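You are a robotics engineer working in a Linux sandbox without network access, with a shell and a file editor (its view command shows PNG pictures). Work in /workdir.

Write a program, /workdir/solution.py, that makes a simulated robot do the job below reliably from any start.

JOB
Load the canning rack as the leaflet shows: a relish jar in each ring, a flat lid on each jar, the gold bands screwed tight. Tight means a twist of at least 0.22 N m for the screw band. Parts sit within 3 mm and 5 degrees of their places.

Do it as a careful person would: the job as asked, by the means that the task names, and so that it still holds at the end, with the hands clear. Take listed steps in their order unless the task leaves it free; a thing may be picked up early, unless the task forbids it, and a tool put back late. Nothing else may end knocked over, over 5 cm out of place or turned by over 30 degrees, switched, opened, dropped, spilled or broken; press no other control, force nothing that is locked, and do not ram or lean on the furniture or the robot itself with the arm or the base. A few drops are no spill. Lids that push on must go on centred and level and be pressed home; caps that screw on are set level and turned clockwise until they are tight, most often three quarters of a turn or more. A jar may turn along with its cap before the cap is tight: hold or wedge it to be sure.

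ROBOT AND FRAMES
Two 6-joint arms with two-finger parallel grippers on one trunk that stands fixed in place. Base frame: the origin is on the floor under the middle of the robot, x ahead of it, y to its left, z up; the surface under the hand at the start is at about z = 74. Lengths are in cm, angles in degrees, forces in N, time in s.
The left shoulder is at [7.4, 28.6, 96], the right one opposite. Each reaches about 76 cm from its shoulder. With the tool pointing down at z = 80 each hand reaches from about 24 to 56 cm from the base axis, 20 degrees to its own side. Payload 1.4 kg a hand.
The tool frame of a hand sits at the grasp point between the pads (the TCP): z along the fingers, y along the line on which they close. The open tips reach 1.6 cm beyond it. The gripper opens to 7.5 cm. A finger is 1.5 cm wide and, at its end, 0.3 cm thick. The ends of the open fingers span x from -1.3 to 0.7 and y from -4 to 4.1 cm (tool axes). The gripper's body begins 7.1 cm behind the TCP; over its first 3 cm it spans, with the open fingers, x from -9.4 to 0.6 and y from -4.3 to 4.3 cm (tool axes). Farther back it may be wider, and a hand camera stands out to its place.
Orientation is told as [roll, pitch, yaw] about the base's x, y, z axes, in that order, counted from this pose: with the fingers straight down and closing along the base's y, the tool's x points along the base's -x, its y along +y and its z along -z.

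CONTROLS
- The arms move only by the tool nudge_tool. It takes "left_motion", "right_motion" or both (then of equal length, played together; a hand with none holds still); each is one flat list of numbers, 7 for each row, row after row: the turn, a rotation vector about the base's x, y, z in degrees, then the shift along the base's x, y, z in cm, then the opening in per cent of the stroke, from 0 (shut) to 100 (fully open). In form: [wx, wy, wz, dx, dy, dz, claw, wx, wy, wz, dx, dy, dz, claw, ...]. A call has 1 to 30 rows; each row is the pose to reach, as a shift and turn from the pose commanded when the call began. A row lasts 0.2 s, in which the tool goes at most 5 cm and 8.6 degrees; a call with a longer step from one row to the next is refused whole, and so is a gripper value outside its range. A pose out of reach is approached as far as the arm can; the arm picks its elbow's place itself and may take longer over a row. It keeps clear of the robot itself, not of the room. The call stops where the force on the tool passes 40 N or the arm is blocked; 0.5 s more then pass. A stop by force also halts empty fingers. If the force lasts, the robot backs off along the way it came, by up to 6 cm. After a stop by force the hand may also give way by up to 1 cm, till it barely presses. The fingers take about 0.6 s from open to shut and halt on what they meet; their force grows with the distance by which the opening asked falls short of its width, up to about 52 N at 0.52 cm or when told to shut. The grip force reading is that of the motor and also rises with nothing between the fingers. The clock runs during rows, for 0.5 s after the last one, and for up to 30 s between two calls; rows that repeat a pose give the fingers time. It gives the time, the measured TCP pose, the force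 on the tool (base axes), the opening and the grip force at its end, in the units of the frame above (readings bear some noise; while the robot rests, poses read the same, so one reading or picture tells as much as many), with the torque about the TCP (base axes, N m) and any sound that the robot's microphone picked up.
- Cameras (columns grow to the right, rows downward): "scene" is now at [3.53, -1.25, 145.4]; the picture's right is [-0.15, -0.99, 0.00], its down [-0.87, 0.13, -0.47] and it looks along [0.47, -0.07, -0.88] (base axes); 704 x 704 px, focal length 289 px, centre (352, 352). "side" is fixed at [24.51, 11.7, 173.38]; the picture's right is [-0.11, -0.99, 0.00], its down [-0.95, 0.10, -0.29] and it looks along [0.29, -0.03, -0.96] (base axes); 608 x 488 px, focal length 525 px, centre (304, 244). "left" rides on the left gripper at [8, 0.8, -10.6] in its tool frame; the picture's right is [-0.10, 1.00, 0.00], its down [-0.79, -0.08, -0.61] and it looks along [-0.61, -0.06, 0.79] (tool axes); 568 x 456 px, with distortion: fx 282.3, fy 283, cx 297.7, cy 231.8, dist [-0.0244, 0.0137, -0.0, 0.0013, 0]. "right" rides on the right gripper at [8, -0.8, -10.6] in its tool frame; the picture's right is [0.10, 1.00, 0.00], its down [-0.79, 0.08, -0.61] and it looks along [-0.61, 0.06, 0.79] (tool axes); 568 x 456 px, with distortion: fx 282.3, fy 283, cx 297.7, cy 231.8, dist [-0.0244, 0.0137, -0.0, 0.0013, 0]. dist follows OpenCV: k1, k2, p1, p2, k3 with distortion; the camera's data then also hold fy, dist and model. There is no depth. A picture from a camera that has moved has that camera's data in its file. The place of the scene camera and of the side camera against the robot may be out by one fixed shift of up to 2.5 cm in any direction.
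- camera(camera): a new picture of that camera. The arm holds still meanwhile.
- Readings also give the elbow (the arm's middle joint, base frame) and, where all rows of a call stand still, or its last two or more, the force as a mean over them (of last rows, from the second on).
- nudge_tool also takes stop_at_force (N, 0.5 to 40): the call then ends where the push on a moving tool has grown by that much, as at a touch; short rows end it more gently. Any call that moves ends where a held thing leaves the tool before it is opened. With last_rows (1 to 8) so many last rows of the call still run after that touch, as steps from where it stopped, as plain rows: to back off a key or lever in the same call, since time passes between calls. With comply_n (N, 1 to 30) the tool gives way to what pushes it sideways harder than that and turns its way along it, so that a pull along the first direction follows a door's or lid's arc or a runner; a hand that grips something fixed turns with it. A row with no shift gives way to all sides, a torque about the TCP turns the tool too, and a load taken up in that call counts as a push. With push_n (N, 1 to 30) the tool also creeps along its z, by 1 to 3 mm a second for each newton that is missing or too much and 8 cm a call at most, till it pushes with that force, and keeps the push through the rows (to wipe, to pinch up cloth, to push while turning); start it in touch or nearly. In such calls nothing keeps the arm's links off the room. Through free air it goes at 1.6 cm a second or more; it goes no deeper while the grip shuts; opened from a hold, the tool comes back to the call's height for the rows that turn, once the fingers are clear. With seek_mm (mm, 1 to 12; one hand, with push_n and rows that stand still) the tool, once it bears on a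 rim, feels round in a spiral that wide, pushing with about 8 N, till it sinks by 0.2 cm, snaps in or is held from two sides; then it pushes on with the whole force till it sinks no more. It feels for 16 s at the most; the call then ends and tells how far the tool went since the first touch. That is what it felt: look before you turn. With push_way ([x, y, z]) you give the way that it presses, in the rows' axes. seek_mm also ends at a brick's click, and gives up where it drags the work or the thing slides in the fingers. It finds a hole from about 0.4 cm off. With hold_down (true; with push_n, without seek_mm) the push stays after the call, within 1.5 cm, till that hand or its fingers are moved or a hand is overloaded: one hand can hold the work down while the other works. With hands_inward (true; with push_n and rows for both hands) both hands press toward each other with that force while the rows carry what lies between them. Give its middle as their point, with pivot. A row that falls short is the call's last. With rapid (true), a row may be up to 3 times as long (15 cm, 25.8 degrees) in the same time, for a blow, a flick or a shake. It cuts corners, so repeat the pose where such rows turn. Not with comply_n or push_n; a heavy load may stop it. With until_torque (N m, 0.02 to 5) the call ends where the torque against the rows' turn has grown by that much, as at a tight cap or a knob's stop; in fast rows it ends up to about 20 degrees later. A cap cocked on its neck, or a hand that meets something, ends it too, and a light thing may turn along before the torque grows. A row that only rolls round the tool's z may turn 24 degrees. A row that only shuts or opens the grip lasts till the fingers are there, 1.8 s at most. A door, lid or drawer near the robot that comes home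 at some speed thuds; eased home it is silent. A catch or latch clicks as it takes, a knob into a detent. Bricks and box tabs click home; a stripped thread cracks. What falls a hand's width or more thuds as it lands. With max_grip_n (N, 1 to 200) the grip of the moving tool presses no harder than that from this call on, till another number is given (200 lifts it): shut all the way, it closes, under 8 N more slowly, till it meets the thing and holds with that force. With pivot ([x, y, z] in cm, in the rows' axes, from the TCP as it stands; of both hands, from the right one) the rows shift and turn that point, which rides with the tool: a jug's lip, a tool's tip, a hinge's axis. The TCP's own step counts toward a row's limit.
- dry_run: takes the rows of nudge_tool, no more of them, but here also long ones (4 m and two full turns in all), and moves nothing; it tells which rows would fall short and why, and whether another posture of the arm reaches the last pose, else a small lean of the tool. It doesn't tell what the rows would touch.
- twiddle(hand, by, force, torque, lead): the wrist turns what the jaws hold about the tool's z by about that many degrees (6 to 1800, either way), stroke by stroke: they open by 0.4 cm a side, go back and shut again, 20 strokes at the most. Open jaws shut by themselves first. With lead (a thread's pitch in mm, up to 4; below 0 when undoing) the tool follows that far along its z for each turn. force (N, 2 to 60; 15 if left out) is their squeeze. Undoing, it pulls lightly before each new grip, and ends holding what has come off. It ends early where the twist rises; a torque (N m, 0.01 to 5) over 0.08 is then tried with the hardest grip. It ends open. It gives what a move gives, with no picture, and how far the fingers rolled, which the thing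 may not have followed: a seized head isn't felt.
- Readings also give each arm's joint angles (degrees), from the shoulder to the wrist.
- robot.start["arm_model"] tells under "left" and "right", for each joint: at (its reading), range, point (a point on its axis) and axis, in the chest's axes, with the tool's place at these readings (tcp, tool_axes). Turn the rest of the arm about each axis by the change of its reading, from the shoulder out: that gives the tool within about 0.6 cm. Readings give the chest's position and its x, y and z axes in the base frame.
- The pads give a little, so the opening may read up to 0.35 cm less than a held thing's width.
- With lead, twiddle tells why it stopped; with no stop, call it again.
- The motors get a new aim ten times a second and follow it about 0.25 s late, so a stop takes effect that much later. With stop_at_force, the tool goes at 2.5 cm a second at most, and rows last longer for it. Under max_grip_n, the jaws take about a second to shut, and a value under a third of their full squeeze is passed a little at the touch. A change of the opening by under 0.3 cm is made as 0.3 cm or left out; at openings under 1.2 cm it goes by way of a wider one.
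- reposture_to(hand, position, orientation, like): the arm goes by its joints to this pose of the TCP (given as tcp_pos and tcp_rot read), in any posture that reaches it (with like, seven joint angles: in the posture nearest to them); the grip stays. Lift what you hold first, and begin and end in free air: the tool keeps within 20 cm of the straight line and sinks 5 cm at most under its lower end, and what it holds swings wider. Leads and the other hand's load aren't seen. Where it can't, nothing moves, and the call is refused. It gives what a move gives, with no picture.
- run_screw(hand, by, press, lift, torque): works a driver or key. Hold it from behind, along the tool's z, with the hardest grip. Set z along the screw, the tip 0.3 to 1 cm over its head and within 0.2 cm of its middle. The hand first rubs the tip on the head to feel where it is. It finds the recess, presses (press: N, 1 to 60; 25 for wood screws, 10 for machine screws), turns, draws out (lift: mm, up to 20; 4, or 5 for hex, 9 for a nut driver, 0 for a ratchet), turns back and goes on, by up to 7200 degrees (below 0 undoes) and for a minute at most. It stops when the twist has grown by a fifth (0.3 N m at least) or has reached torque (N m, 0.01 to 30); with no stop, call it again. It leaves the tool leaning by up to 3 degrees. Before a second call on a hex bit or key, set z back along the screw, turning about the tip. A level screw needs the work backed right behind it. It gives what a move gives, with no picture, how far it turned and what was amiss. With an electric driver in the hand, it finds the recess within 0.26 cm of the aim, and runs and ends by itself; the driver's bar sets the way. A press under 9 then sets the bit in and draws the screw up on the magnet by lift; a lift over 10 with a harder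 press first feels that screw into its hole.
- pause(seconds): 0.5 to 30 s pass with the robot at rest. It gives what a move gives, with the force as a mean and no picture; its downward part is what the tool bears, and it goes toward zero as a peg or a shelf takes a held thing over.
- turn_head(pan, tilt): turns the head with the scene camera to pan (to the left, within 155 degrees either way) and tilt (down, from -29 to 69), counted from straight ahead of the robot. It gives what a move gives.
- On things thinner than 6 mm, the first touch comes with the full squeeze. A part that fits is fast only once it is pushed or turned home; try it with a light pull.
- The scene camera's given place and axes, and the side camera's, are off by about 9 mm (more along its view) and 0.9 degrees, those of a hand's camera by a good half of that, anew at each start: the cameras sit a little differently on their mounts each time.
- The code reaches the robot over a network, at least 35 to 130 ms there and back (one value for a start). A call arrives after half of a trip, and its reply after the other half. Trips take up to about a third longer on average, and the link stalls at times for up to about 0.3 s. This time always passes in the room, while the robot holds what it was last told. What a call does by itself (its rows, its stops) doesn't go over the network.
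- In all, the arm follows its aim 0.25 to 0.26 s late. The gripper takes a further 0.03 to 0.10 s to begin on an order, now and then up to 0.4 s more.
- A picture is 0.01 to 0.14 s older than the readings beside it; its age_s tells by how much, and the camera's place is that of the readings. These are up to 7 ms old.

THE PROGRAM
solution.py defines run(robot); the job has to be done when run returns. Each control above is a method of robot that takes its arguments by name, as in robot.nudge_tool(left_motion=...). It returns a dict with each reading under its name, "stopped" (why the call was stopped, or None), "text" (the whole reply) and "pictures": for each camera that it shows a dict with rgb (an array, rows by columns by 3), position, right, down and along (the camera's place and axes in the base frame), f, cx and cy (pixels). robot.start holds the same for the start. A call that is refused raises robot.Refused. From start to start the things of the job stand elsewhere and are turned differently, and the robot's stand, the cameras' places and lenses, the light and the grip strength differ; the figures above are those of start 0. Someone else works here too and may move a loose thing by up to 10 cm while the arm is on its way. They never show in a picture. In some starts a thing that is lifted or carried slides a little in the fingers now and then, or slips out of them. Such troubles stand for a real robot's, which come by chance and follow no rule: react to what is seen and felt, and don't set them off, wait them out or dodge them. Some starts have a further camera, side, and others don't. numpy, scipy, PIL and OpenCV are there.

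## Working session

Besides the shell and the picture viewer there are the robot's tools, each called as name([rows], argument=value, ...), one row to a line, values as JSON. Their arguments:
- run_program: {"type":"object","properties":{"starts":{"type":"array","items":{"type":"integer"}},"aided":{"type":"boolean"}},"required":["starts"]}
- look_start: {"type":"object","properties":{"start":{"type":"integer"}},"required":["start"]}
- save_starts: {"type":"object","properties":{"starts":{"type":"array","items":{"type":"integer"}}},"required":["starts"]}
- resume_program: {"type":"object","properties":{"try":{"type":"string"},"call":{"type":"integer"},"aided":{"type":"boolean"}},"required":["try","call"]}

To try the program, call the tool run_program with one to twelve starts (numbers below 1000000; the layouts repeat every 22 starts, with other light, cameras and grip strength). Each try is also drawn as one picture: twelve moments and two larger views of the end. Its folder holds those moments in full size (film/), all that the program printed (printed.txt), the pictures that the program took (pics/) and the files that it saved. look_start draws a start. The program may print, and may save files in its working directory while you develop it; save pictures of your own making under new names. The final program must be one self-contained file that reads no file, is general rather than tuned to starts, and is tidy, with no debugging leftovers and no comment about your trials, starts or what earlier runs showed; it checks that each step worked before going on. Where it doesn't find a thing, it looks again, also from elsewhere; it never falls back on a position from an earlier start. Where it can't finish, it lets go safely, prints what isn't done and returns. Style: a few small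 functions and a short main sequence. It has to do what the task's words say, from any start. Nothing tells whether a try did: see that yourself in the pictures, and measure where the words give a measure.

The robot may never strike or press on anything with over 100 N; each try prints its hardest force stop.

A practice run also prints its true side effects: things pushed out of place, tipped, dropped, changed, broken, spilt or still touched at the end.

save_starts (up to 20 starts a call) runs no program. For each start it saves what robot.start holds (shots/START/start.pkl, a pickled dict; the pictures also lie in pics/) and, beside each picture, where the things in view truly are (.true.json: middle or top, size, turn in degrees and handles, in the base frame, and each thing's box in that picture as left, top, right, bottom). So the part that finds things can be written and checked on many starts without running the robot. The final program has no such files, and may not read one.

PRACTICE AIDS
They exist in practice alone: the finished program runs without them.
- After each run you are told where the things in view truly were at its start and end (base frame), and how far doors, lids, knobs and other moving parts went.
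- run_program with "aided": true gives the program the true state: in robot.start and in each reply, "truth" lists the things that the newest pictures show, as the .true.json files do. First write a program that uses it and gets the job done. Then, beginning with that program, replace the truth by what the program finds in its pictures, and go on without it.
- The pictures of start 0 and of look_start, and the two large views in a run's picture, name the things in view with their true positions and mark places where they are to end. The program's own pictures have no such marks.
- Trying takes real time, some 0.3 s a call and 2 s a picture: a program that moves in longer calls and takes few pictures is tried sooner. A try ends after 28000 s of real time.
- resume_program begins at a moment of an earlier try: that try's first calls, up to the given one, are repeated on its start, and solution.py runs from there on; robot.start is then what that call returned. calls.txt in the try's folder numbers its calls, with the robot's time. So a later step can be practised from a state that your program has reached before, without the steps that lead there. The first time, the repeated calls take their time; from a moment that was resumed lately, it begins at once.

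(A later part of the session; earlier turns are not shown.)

```bash
cd /workdir; grep -n "def centre_jar" -A32 dev/sol036.py | head -60; grep -h -A12 "CENTRE" runs/036_start5[23]/out.txt | cut -c1-130 | sed 's/lid \[.*//' | head -70; cat src/c_rack.py
```

```text
1352:def centre_jar(arms, bench, ring, foot):
1353-    """Grips a closed jar by its band and shifts it, by sight, to the middle of its ring."""
1354-    plan = cheapest(ways_to_hold(arms, bench, foot, [BAND]).values())
1355-    arm = plan.arm
1356-    park(arms[arms[0] is arm], bench)
1357-    take_hold(bench, plan, find_band(bench, ring, plan))
1358-    for _ in range(4):
1359-        view = arm.look()
1360-        if not bench.sight(view):
1361-            break
1362-        offset = refit_level(view, "body", bench.ring(ring), 0.6) - bench.ring(ring)
1363-        if np.linalg.norm(offset) < 0.08:
1364-            break
1365-        arm.goal = view.tool[0] - offset, arm.goal[1]
1366-        arm.settle(0.06)
1367-    let_go(arm, BAND.claw)
1368-
1369-
1370-def nearest_arm(arms, bench):
1371-    """The arm that is nearer to the rack, with the other one parked."""
1372-    arm, other = sorted(arms, key=lambda arm: span(bench.centre, arm.shoulder))
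1373-    park(other, bench)
1374-    return arm
1375-
1376-
1377:def centre_jars(arms, bench):
1378-    """Sees to it that each jar stands in the middle of its ring."""
1379-    for _ in range(3):
1380-        view = view_rack(nearest_arm(arms, bench), bench)
1381-        places = [bench.ring(ring) + UP * SEAT["band"] for ring in range(4)]
1382-        astray = [ring for ring in range(4) if span(refit(view, "band", places[ring], 0.6, 0.03), places[ring]) > 0.19]
1383-        if not astray:
1384-            return
1385-        for ring in astray:
1386-            centre_jar(arms, bench, ring, places[ring])
1387-
1388-
1389-def read_ring(arm, bench, ring):
1390-    """How many of jar, lid and band a ring holds, seen from above."""
1391-    foot = bench.ring(ring)
1392-    view = look_down(arm, bench, foot + UP * SEAT["lid"], arm.bearing(foot), 15, 16)
1393-    shown = [likeness(view, kind, grid(foot + UP * SEAT[kind], 0.8, 0.2)).max() > SHOWN[kind] for kind in KINDS]
1394-    if not any(shown):
1395-        return 0
1396-    return 1 if uncovered(view, foot + UP * SEAT["lid"]) else 2 + shown[2]
1397-
1398-
1399-def recover(head, arms, bench):
1400-    """After trouble: puts down what is held, takes the hands away and sees how things stand."""
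1401-    for arm in sorted(arms, key=lambda arm: -arm.pose[0][2]):
1402-        arm.relax()
1403-        if arm.load and arm.width > 4:
1404-            arm.hop()
1405-            set_down(arm, bench)
1406-        elif span(arm.goal[0], PARK * [1, arm.side, 1]) > 3:
1407-            arm.jaws(min(arm.width / 0.075 + 25, 94))
1408-            arm.load = None
1409-            arm.hop()
720 CENTRE 0  jar [-0.23  0.16  0.  ] y143 t0 
723    fit#97 band moved [-0.05  0.41 -0.03] s0.92 err [-0.11  0.33 -0.11] t0
731    shut w5.68 trim[0.09 0.2  0.17]
731    hold tw-0.02 miss[-0.04  0.05 -0.01]  jar [-0.23  0.16  0.  ] y143 t0 
732    sight#98 True err [-0.12  0.34 -0.  ] 0.8
732    fit#98 body moved [ 0.53 -0.01  0.03] s0.43 err [0.53 0.17 0.03] t0
736    sight#99 True err [-0.25  0.23 -0.01] 0.7
736    fit#99 body moved [ 0.58 -0.1   0.02] s0.44 err [ 0.57 -0.03 -0.09] t1
740    sight#100 True err [-0.37  0.18 -0.02] 0.6
740    fit#100 body moved [ 0.65 -0.15  0.  ] s0.42 err [ 0.54 -0.13 -0.21] t3
740 TROUBLE something holds the left hand back @ ['work', 'centre_jars', 'centre_jar', 'settle']
741    lag [-0.13 -1.48 -0.37] None {}
747    sight#101 True err [-0.24  0.09 -0.07] 0.6
--
749 CENTRE 0  jar [-0.13  0.16  0.  ] y143 t0 
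752    fit#103 band moved [ 0.06  0.31 -0.04] s0.92 err [-0.13  0.28 -0.06] t0
757    shut w5.67 trim[ 0.14  0.07 -0.01]
757    hold tw0.02 miss[0.08 0.04 0.  ]  jar [-0.13  0.16  0.  ] y144 t0 
758    sight#104 True err [-0.1   0.3  -0.05] 0.9
758    fit#104 body moved [-0.1   0.14 -0.01] s0.43 err [-0.18  0.28 -0.06] t0
762    sight#105 True err [-0.2   0.16 -0.04] 0.7
762    fit#105 body moved [-0.05  0.13  0.02] s0.44 err [-0.19  0.13 -0.03] t0
766    sight#106 True err [-0.22  0.1  -0.01] 0.6
766    fit#106 body moved [0.03 0.07 0.  ] s0.46 err [-0.24  0.11 -0.01] t0
768   centred  jar [-0.13  0.16  0.  ] y144 t0 
768 CENTRE 2  jar [0.33 0.14 0.  ] y-106 t0 
771    fit#107 band moved [ 0.25  0.09 -0.06] s0.91 err [-0.23  0.06 -0.08] t0
777    shut w5.72 trim[0.2  0.   0.01]
777    hold tw-0.02 miss[ 0.01  0.04 -0.1 ]  jar [0.13 0.04 0.  ] y-106 t0 
778    sight#108 True err [-0.15  0.22  0.06] 0.7
778    fit#108 body moved [ 0.18 -0.06  0.02] s0.49 err [-0.01  0.12  0.08] t0
782    sight#109 True err [-0.24  0.13  0.07] 0.6
782    fit#109 body moved [ 0.18 -0.08  0.01] s0.48 err [-0.11  0.01  0.08] t0
786    sight#110 True err [-0.26  0.07  0.07] 0.7
786    fit#110 body moved [-0.15  0.11 -0.04] s0.42 err [-0.16  0.05  0.04] t0
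790    sight#111 True err [-0.23  0.05  0.  ] 0.6
790    fit#111 body moved [-0.04  0.01  0.03] s0.43 err [-0.13  0.02  0.03] t0
792   centred  jar [-0.07  0.04  0.  ] y-106 t0 
--
794 CENTRE 1  jar [-0.16  0.07  0.  ] y-173 t0 
797    fit#113 band moved [-0.32 -0.05 -0.07] s0.88 err [-0.26  0.11 -0.09] t0
803    shut w5.67 trim[-0.02  0.17 -0.16]
803    hold tw0.0 miss[-0.07  0.14 -0.19]  jar [-0.26 -0.03  0.  ] y-173 t0 
804    sight#114 True err [-0.23  0.37 -0.04] 0.8
804    fit#114 body moved [-0.21 -0.06 -0.02] s0.56 err [-0.18  0.24 -0.06] t0
808    sight#115 True err [-0.18  0.4  -0.07] 0.9
808    fit#115 body moved [-0.19 -0.05 -0.01] s0.55 err [-0.11  0.28 -0.08] t0
811    sight#116 True err [-0.18  0.43 -0.06] 0.9
811    fit#116 body moved [-0.09 -0.1  -0.02] s0.55 err [-0.2   0.26 -0.08] t0
814    sight#117 True err [-0.17  0.45 -0.04] 0.9
814    fit#117 body moved [-0.04 -0.09 -0.02] s0.55 err [-0.14  0.28 -0.06] t0
816   centred  jar [-0.06 -0.03  0.  ] y-174 t0 
--
602 CENTRE 0  jar [-0.25 -0.05  0.  ] y140 t0 
605    fit#84 band moved [-0.13  0.11 -0.02] s0.86 err [-1.58  0.17 -0.1 ] t0
610    shut w5.68 trim[0.08 0.09 0.07]
610    hold tw-0.01 miss[-0.03  0.07 -0.02]  jar [-0.25 -0.05  0.  ] y140 t0 
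611    sight#85 True err [-1.67  0.35  0.38] 0.7
611    fit#85 body moved [ 0.23 -0.52  0.  ] s0.46 err [-1.25 -0.19  0.38] t0
615    sight#86 True err [-1.67  0.34 -0.02] 0.1
615    fit#86 body moved [-0.08  0.17 -0.02] s0.47 err [-1.61  0.25 -0.14] t1
619    sight#87 True err [-1.7   0.26 -0.02] 0.0
619    fit#87 body moved [-0.1   0.17  0.02] s0.49 err [-1.66  0.28 -0.1 ] t0
623    sight#88 True err [-1.75  0.19 -0.02] -0.1
623    fit#88 body moved [-0.09  0.19  0.01] s0.48 err [-1.69  0.24 -0.01] t0
628   centred  jar [-0.15  0.15  0.  ] y140 t0 
628 CENTRE 1  jar [-0.15  0.15  0.  ] y-61 t0 
631    fit#89 band moved [-0.17 -0.03 -0.04] s0.82 err [-1.78  0.01 -0.06] t0
636    shut w5.7 trim[0.12 0.01 0.07]
636    hold tw-0.01 miss[ 0.06  0.03 -0.01]  jar [-0.15  0.05  0.  ] y-61 t0 


# ---------------------------------------------------------------- the rack and the fingers as landmarks

def largest_blob(mask):
    _, labels, stats, _ = cv2.connectedComponentsWithStats(mask.astype(np.uint8))
    return np.nonzero(labels == 1 + np.argmax(stats[1:, 4]))


def finger_apexes(red):
    """Pixels of the two open fingertips, dark against a bright background."""
    red = cv2.GaussianBlur(red, (0, 0), 0.7)
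    apexes = []
    for left, lean in ((170, 0.35), (320, -0.45)):
        area = red[150:300, left:left + 120]
        level = 0.65 * np.percentile(area[-30:], 20) + 0.35 * np.median(area[:50])
        v, u = largest_blob(cv2.morphologyEx((area < level).astype(np.uint8), cv2.MORPH_OPEN, np.ones((3, 3))))
        top = np.argmin(v - lean * u)
        u, v = u[top] + left, v[top] + 150
        zoom = cv2.resize(red[v - 8:v + 9, u - 8:u + 9], None, fx=8, fy=8, interpolation=cv2.INTER_CUBIC)
        b, a = largest_blob(zoom < np.percentile(zoom, [8, 60]).mean())
        end = b - lean * a < (b - lean * a).min() + 16
        apexes.append([u - 8.5 + (a[end].mean() + 0.5) / 8, v - 8.5 + (b[end].mean() + 0.5) / 8])
    return np.array(apexes)


def dark_dots(view):
    grey = cv2.GaussianBlur(view.rgb.mean(2), (0, 0), 0.6)
    paper = cv2.morphologyEx(grey, cv2.MORPH_CLOSE, cv2.getStructuringElement(cv2.MORPH_ELLIPSE, (17, 17)))
    _, _, stats, centres = cv2.connectedComponentsWithStats((grey < 0.55 * paper).astype(np.uint8))
    width, height, area = stats[:, 2:].T
    round_ = (area > 0.45 * width * height) & (np.maximum(width, height) < 2.8 * np.minimum(width, height))
    return centres[(area >= 4) & (area < 260) & round_]


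def index_dots(flat):
    """Whole lattice indices of the plate's dots, grown outward from a regular patch."""
    gaps, near = cKDTree(flat).query(flat, 5)
    pitch = np.median(gaps[:, 1:3])
    steps = (flat[near[:, 1:]] - flat[:, None]) @ [1, 1j]
    regular = abs(abs(steps) / pitch - 1) < 0.15
    turn = np.angle((steps[regular] ** 4).sum()) / 4
    seeds = flat[regular.all(1)]
    if not len(seeds) or not 0.7 < pitch / DOT_PITCH < 1.4:
        return None
    seed = seeds[np.argmin(np.linalg.norm(seeds - seeds.mean(0), axis=1))]
    index = (flat - seed) @ spin(np.degrees(turn))[:2, :2] / pitch
    for radius, slack in ((2.3, 0.25), (3.5, 0.25), (5, 0.2), (7, 0.2), (10, 0.15), (20, 0.13), (20, 0.13)):
        whole = np.round(index)
        keep = (np.linalg.norm(index - whole, axis=1) < slack) & (np.linalg.norm(whole, axis=1) < radius)
        warp = cv2.findHomography(flat[keep], whole[keep])[0] if keep.sum() > 5 else None
        if warp is None:
            return None
        index = cv2.perspectiveTransform(flat[None], warp)[0]
    return whole, keep, seed, np.degrees(turn)


def fit_camera(view, points, pixels):
    point, axes = view.point, view.axes

    def misses(change):
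        view.point, view.axes = point + change[:3], rot(change[3:]) @ axes
        return (view.project(points) - pixels).ravel()

    return np.median(abs(misses(least_squares(misses, np.zeros(6), loss="soft_l1", f_scale=0.5).x)))


def sight_rack(view, centre, yaw):
    """The camera's pose in the frame of the rack, from the dots and the rim of its plate, or None."""
    pixels = dark_dots(view)
    flat = view.on_level(pixels, PLATE)[:, :2]
    near = np.linalg.norm(flat - centre[:2], axis=1) < 16
    lattice = index_dots(flat[near]) if near.sum() > 25 else None
    if lattice is None or lattice[1].sum() < 25:
        return None
    whole, keep, seed, turn = lattice
    frame = spin(yaw + wrap(turn - yaw, 90))
    dots = np.c_[whole[keep] * DOT_PITCH, np.zeros(keep.sum())] @ spin(turn).T @ frame
    local = copy.copy(view)
    local.point, local.axes = (view.point - [*seed, PLATE]) @ frame, frame.T @ view.axes
    fit_camera(local, dots, pixels[near][keep])
    red, blue = view.rgb[..., 0], view.rgb[..., 2]
    warmth = np.where(red > 60, (red - blue) / (red + blue + 20), np.nan)
    middles = (np.mgrid[-7:8, -7:8, 0:1].reshape(3, -1).T + np.round(dots.mean(0) / DOT_PITCH)) * DOT_PITCH
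    inner, outer = (local.sample(warmth, middles[:, None] + circle(90) * radius) for radius in (10.5, 11.3))
    stray = (np.linalg.norm(dots - middles[:, None], axis=2) > 11).sum(1)
    foreseen = span(middles, local.point + local.axes @ view.axes.T @ (centre - view.point)) < 0.7
    middle = middles[np.argmax(np.nansum(np.clip(outer - inner, -0.2, 0.2), axis=1) - 0.2 * stray + 1.5 * foreseen)]
    local.point = local.point - middle
    inside = np.linalg.norm(dots - middle, axis=1) < 10
    if inside.sum() < 20 or fit_camera(local, (dots - middle)[inside], pixels[near][keep][inside]) > 0.6:
        return None
    return local.point, local.axes


def handle_marks(view, centre, yaw):
    """How clearly a picture shows the bars of the handles toward yaw and opposite it, grey against the wood."""
    warmth = np.log(view.rgb[..., 0] + 8) - np.log(view.rgb[..., 2] + 8)
    bars = centre + np.array([[(x, y, 4.3) for y in np.linspace(-2, 2, 12)] for x in (11.25, -11.25)]) @ spin(yaw).T
    across = np.cross(spin(yaw)[:, 1], bars - view.point)
    across /= np.linalg.norm(across, axis=-1, keepdims=True)
    bar, *sides = (view.sample(warmth, bars + across * shift) for shift in (0, 0.45, -0.45))
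    return np.nansum(np.clip(np.minimum(*sides) - bar, 0, 1))
```

```bash
cd /workdir; grep -h -A9 "SLIDE" runs/039_start6[05]/out.txt runs/039_start58/out.txt | grep -v "rings\|STEP\|fit#\|faced\|TIGHTEN\|step" | cut -c1-150 | head -70; sed -n '/^605 TROUBLE/q;p' runs/039_start62/out.txt | tail -42 | uniq -f1 | cut -c1-140 | tail -8
```

```text
141 SLIDE l p20 h390 c-65.9 0 [55.98 -3.27 74.89] 120 -> [48.    5.   74.89] 120
144    sight#29 True err [ 0.54 -0.38  0.  ] -0.3
148    shut w0.33 trim[0.07 0.05 0.01]
149    lag [ 1.21 -1.11 -0.21] None {'speed': 3, 'rest': 2}
155    sight#30 True err [ 0.51 -0.52 -0.06] -0.2
156 NEXT lid [ 29.99 -16.73  76.2 ] l p35 h-63 c5.1 ring 2
159  note#31  l(29,-17)0.3 l(35,-11)0.4 b(44,-20)0.4 b(36,-27)0.4 [0, 4, 4]
--
602 SLIDE r p20 h391 c-25.9 180 [48.25  4.62 74.88] 121 -> [48.    3.   74.88] 106
605    sight#94 True err [ 0.53 -0.42  0.01] -0.7
608    shut w0.33 trim[0. 0. 0.]
616    sight#95 True err [ 0.48 -0.48  0.05] -0.6
619    sight#96 True err [ 0.41 -0.55 -0.05] -0.8
--
662 SLIDE l p20 h377 c-65.3 0 [47.51  3.65 74.75] 107 -> [56.05 -2.93 74.75] 120
665    sight#99 True err [ 0.38 -0.55 -0.06] -0.8
669    shut w0.33 trim[ 0.18 -0.01  0.03]
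670    lag [-3.2   2.7  -0.03] None {'speed': 3, 'rest': 2}
670 TROUBLE something holds the left hand back @ ['work', 'slide_rack', 'settle']
677    sight#100 True err [ 0.45 -0.53  0.05] -0.6
677 RECOVERED [4, 4, 4, 4]
--
469 SLIDE l p20 h261 c-25.0 0 [30.73 18.65 74.73] -9 -> [34.   17.   74.73] 6
472    sight#77 True err [-0.06  0.26 -0.03] 0.1
477    shut w0.33 trim[-0.65  0.15 -0.07]
478    lag [-2.05 -0.18 -0.08] None {'speed': 3, 'rest': 2}
480 TROUBLE something holds the left hand back @ ['work', 'tighten_next', 'slide_rack', 'settle']
487    sight#78 True err [ 0.01  0.25 -0.02] 0.2
487 RECOVERED [4, 3, 3, 4]
--
529 SLIDE l p20 h274 c-15.2 0 [32.38 17.48 74.74] 4 -> [34.   17.   74.74] 4
532    sight#82 True err [ 0.07  0.22 -0.05] -0.1
539    shut w0.33 trim[-0.76  0.26 -0.09]
540    lag [-1.49  0.41  0.01] None {'speed': 3, 'rest': 2}
548    sight#83 True err [-0.04  0.24  0.  ] -0.1
549 SLIDE l p20 h274 c-15.2 0 [32.46 17.44 74.8 ] 4 -> [34.  17.  74.8] 4
552    sight#84 True err [-0.04  0.21 -0.02] -0.1
556    shut w0.33 trim[-0.65  0.21 -0.11]
557    lag [-1.48  0.41 -0.13] None {'speed': 3, 'rest': 2}
565    sight#85 True err [-0.01  0.23 -0.01] -0.1
566 SLIDE l p20 h274 c-15.2 0 [32.49 17.43 74.79] 4 -> [34.   17.   74.79] 4
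569    sight#86 True err [-0.02  0.18 -0.01] -0.2
574    shut w0.33 trim[-0.75  0.19 -0.2 ]
583    sight#87 True err [ 0.    0.23 -0.  ] -0.2
584 SLIDE l p20 h274 c-15.2 0 [32.5  17.43 74.8 ] 4 -> [34.  17.  74.8] 4
587    sight#88 True err [-0.    0.23 -0.01] -0.2
591    shut w0.33 trim[-0.63  0.16 -0.16]
600    sight#89 True err [ 0.02  0.25 -0.01] -0.1
601 SLIDE l p20 h274 c-15.2 0 [32.52 17.45 74.79] 4 -> [34.   17.   74.79] 4
604    sight#90 True err [0.02 0.23 0.01] -0.2
610    shut w0.33 trim[-0.78  0.15 -0.15]
619    sight#91 True err [ 0.02  0.24 -0.03] -0.1
620 SLIDE l p20 h274 c-15.2 0 [32.52 17.44 74.77] 4 -> [34.   17.   74.77] 4
623    sight#92 True err [ 0.02  0.21 -0.03] -0.2
627    shut w0.33 trim[-0.63  0.22 -0.14]
636    sight#93 True err [ 0.04  0.25 -0.  ] -0.2
637 SLIDE l p20 h274 c-15.2 0 [32.54 17.45 74.8 ] 4 -> [34.  17.  74.8] 4
640    sight#94 True err [0.04 0.21 0.01] -0.2
646    shut w0.37 trim[-0.72  0.26 -0.18]
655    sight#95 True err [-0.05  0.22  0.02] -0.2
656 SLIDE l p20 h274 c-15.2 0 [32.55 17.42 74.82] 4 -> [34.   17.   74.82] 4
659    sight#96 True err [-0.03  0.24 -0.05] -0.2
667    shut w0.33 trim[-0.55  0.14  0.03]
676    sight#97 True err [ 0.    0.22 -0.  ] -0.2
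--
558 SLIDE l p20 h360 c-25.8 0 [47.92  8.05 74.74] 90 -> [46.    7.   74.74] 90
561    sight#106 True err [1.05 0.05 0.  ] -0.3
565    shut w0.36 trim[0.15 0.   0.06]
572    sight#107 True err [ 1.09  0.12 -0.01] 0.5
573 SLIDE l p20 h368 c-25.7 0 [48.19  7.32 74.79] 98 -> [46.    7.   74.79] 90
591    step 2 w0.0 tw0.04
593    step 3 w1.6 tw0.45
594    stroke 0.41 6.87  jar [-0.07 -0.16  0.  ] y118 t0 lid [ 0.  -0.1 -0. ] y165 t0 band [ 0.  -0.1  0. ] y139 t0 rack [43.2 11.1] -83
596    step 2 w0.0 tw0.02
598    step 3 w1.9 tw0.46
599    stroke 0.44 6.87  jar [-0.07 -0.16  0.  ] y118 t0 lid [ 0.  -0.1 -0. ] y165 t0 band [ 0.  -0.1  0. ] y138 t0 rack [43.2 11.1] -83
605  TIGHT  jar [-0.07 -0.16  0.  ] y118 t0 lid [ 0.  -0.1 -0. ] y165 t0 band [0. 0. 0.] y138 t0 rack [43.2 11.1] -83
605 STEP [4, 4, 4, 3]
```

```bash
cd /workdir; sed -n '/^439 TROUBLE/,/^591 TROUBLE/p' runs/039_start64/out.txt | grep -v "rings\|STEP\|line_up" | cut -c1-170 | sed 's/ rack .*//' | head -64; grep -B6 "^439 TROUBLE" runs/039_start64/out.txt | cut -c1-170
```

```text
439 TROUBLE the band is not where it should be @ ['work', 'load_next', 'pick_up', 'refit']
446    sight#84 True err [-0.15  0.51 -0.04] 0.0
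448  note#85  b(51,-18)0.3 [0, 0, 1]
448 RECOVERED [3, 2, 3, 3]
448 NEXT band [ 51.45 -18.22  74.  ] l p45 h-57 c2.4 ring 1
451  note#86  b(51,-18)0.5 [0, 0, 1]
451  plan l p45 h-57 c2.3 -> l p45 h56 c5.3
453    fit#87 band moved [0.25 0.06 0.  ] s0.85 err [0.39 0.57 0.  ] t0
457    shut w5.69 trim[-0.18  0.   -0.23]
460    sight#88 False err [-0.15  0.51 -0.04] 0.0
460    fit#88 lid moved [0.51 0.56 0.05] s0.74 err [ 0.09  0.96 -0.09] t3
460    relish 0.02
460    over: held [ 0.92 -0.03  1.68] target-ring [0.51 0.56 6.7 ]
465    fit#89 band moved [ 0.02  0.05 -0.01] s0.75 err [ 0.08  0.85 -0.05] t0
465    fit#89 body moved [-0.36 -0.45 -0.08] s0.45 err [-0.06  0.71 -0.12] t0
467    fit#90 band moved [ 0.07  0.18 -0.04] s0.76 err [ 0.13  1.   -0.09] t0
467    fit#90 body moved [-0.04 -0.02 -0.09] s0.47 err [-0.11  0.69 -0.13] t0
469    fit#91 band moved [ 0.02  0.04 -0.01] s0.76 err [ 0.06  0.86 -0.12] t0
469    fit#91 body moved [ 0.01  0.03 -0.06] s0.47 err [-0.1   0.72 -0.1 ] t0
474    fit#92 band moved [ 0.03  0.06 -0.02] s0.76 err [ 0.07  1.04 -0.17] t0
474    fit#92 body moved [ 0.11  0.19 -0.05] s0.47 err [ 0.01  0.91 -0.09] t0
474    lined  jar [ 0.06 -0.1   0.  ] y-103 t0 lid [0.2 0.2 0.1] y17 t3 band [-0.1 -0.3  1.9] y-108 t0
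476    felt lag0.06 r0.06 p2.8  jar [ 0.06 -0.1   0.  ] y-103 t0 lid [0.2 0.2 0.2] y17 t0 band [ 0.  -0.3  1.5] y-109 t0
477    felt lag0.07 r0.18 p2.8  jar [ 0.06 -0.1   0.  ] y-103 t0 lid [0.3 0.3 0.2] y17 t0 band [ 0.1 -0.3  1.5] y-108 t0
478    felt lag0.06 r0.3 p2.8  jar [0.16 0.1  0.  ] y-103 t0 lid [0.2 0.2 0.2] y17 t1 band [ 0.  -0.3  1.4] y-109 t1
479    felt lag0.09 r0.42 p2.8  jar [0.16 0.1  0.  ] y-103 t0 lid [0.3 0.2 0.2] y17 t1 band [ 0.1 -0.3  1.4] y-108 t1
480    felt lag0.07 r0.54 p2.8  jar [0.16 0.1  0.  ] y-103 t0 lid [0.3 0.2 0.2] y17 t1 band [ 0.1 -0.3  1.4] y-109 t1
482    fit#93 band moved [-0.05 -0.07  0.  ] s0.83 err [ 0.08  0.88 -0.07] t1
482    fit#93 body moved [ 0.04  0.07 -0.03] s0.46 err [-0.05  0.78 -0.06] t0
482    lined  jar [0.16 0.1  0.  ] y-103 t0 lid [0.2 0.3 0.1] y17 t3 band [-0.1 -0.2  1.8] y-108 t1
484    felt lag0.08 r0.06 p2.8  jar [0.16 0.1  0.  ] y-103 t0 lid [0.2 0.3 0.2] y17 t1 band [ 0.1 -0.2  1.5] y-108 t1
485    felt lag0.07 r0.18 p2.8  jar [0.16 0.1  0.  ] y-103 t0 lid [0.2 0.4 0.2] y17 t1 band [ 0.1 -0.1  1.5] y-108 t1
486    felt lag0.05 r0.3 p2.8  jar [0.16 0.1  0.  ] y-103 t0 lid [0.2 0.4 0.2] y17 t1 band [ 0.1 -0.1  1.4] y-108 t1
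487    felt lag0.05 r0.42 p2.8  jar [0.16 0.1  0.  ] y-103 t0 lid [0.3 0.4 0.2] y17 t1 band [ 0.2 -0.1  1.4] y-108 t1
488    felt lag0.04 r0.54 p2.8  jar [0.16 0.1  0.  ] y-103 t0 lid [0.2 0.4 0.2] y17 t1 band [ 0.1 -0.1  1.4] y-108 t1
490    fit#94 band moved [-0.02 -0.02  0.01] s0.83 err [ 0.01  0.81 -0.14] t1
490    fit#94 body moved [-0.09 -0.09 -0.06] s0.46 err [-0.14  0.69 -0.08] t0
492    fit#95 band moved [-0.04 -0.06  0.02] s0.83 err [-0.04  0.76 -0.1 ] t0
492    fit#95 body moved [ 0.04  0.02 -0.05] s0.47 err [-0.11  0.71 -0.07] t0
492    lined  jar [0.16 0.1  0.  ] y-103 t0 lid [0.2 0.4 0.1] y17 t4 band [-0.1 -0.1  1.8] y-108 t0
494    felt lag0.12 r0.06 p2.8  jar [0.16 0.1  0.  ] y-103 t0 lid [0.2 0.4 0.2] y17 t1 band [ 0.  -0.2  1.5] y-108 t1
495    felt lag0.09 r0.18 p2.8  jar [0.16 0.1  0.  ] y-103 t0 lid [0.2 0.5 0.2] y17 t1 band [ 0.  -0.1  1.4] y-109 t1
496    felt lag0.08 r0.3 p2.8  jar [0.16 0.1  0.  ] y-103 t0 lid [0.2 0.5 0.2] y17 t1 band [ 0.  -0.1  1.4] y-109 t1
497    felt lag0.07 r0.42 p2.8  jar [0.06 0.1  0.  ] y-103 t0 lid [0.4 0.4 0.2] y17 t1 band [ 0.2 -0.2  1.4] y-108 t1
498    felt lag0.08 r0.54 p2.8  jar [0.06 0.2  0.  ] y-103 t0 lid [0.5 0.3 0.2] y17 t1 band [ 0.3 -0.2  1.4] y-108 t1
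501    fit#96 band moved [ 0.02  0.05 -0.01] s0.81 err [-0.03  0.8  -0.08] t1
501    fit#96 body moved [-0.03  0.06 -0.07] s0.46 err [-0.03  0.66 -0.06] t0
503    fit#97 band moved [ 0.    0.03 -0.01] s0.81 err [-0.04  0.78 -0.07] t1
503    fit#97 body moved [ 0.01  0.01 -0.08] s0.45 err [-0.03  0.67 -0.07] t0
503    lined  jar [0.06 0.2  0.  ] y-103 t0 lid [0.3 0.4 0.1] y19 t5 band [ 0.1 -0.2  1.9] y-108 t1
505    felt lag0.11 r0.06 p2.8  jar [0.06 0.2  0.  ] y-103 t0 lid [0.3 0.4 0.2] y19 t1 band [ 0.2 -0.4  1.5] y-108 t1
506    felt lag0.10 r0.18 p2.8  jar [0.06 0.2  0.  ] y-103 t0 lid [0.2 0.4 0.2] y19 t0 band [ 0.  -0.3  1.5] y-108 t0
507    felt lag0.08 r0.3 p2.8  jar [0.06 0.2  0.  ] y-103 t0 lid [0.1 0.6 0.2] y19 t0 band [ 0.  -0.1  1.4] y-108 t1
508    felt lag0.10 r0.42 p2.8  jar [0.06 0.2  0.  ] y-102 t0 lid [0.4 0.4 0.2] y19 t1 band [ 0.2 -0.3  1.4] y-108 t1
509    felt lag0.09 r0.54 p2.8  jar [-0.04  0.2   0.  ] y-102 t0 lid [0.5 0.5 0.2] y19 t1 band [ 0.3 -0.3  1.4] y-109 t1
509 TROUBLE the band does not go over the neck of its jar @ ['work', 'load_next', 'seat_band', 'start_band']
512  SETDOWN [57. 27. 74.] -3.3664606634298013
522    sight#98 True err [-0.11  0.52 -0.07] 0.1
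524    relish 0.07
526  note#100  b(58,27)0.7 [0, 0, 1]
526 RECOVERED [3, np.int64(2), 3, 3]
526 NEXT band [57.89 26.77 74.  ] l p20 h-4 c0.0 ring 1
529  note#101  b(57,27)0.6 [0, 0, 1]
529  plan l p20 h-4 c0.0 -> l p20 h61 c3.9
425  SETDOWN [54. -9. 74.] 23.629377730656817
433 STEP [3, 2, 3, 3]
433 NEXT band [54. -9. 74.] l p35 h-39 c1.2 ring 1
437  note#82  b(54,-9)0.6 [0, 0, 1]
437  plan l p35 h-39 c1.2 -> l p35 h61 c4.6
439    fit#83 band moved [-0.99  1.54  0.01] s0.16 err [ 1.93 11.12 -0.09] t0
439 TROUBLE the band is not where it should be @ ['work', 'load_next', 'pick_up', 'refit']
```

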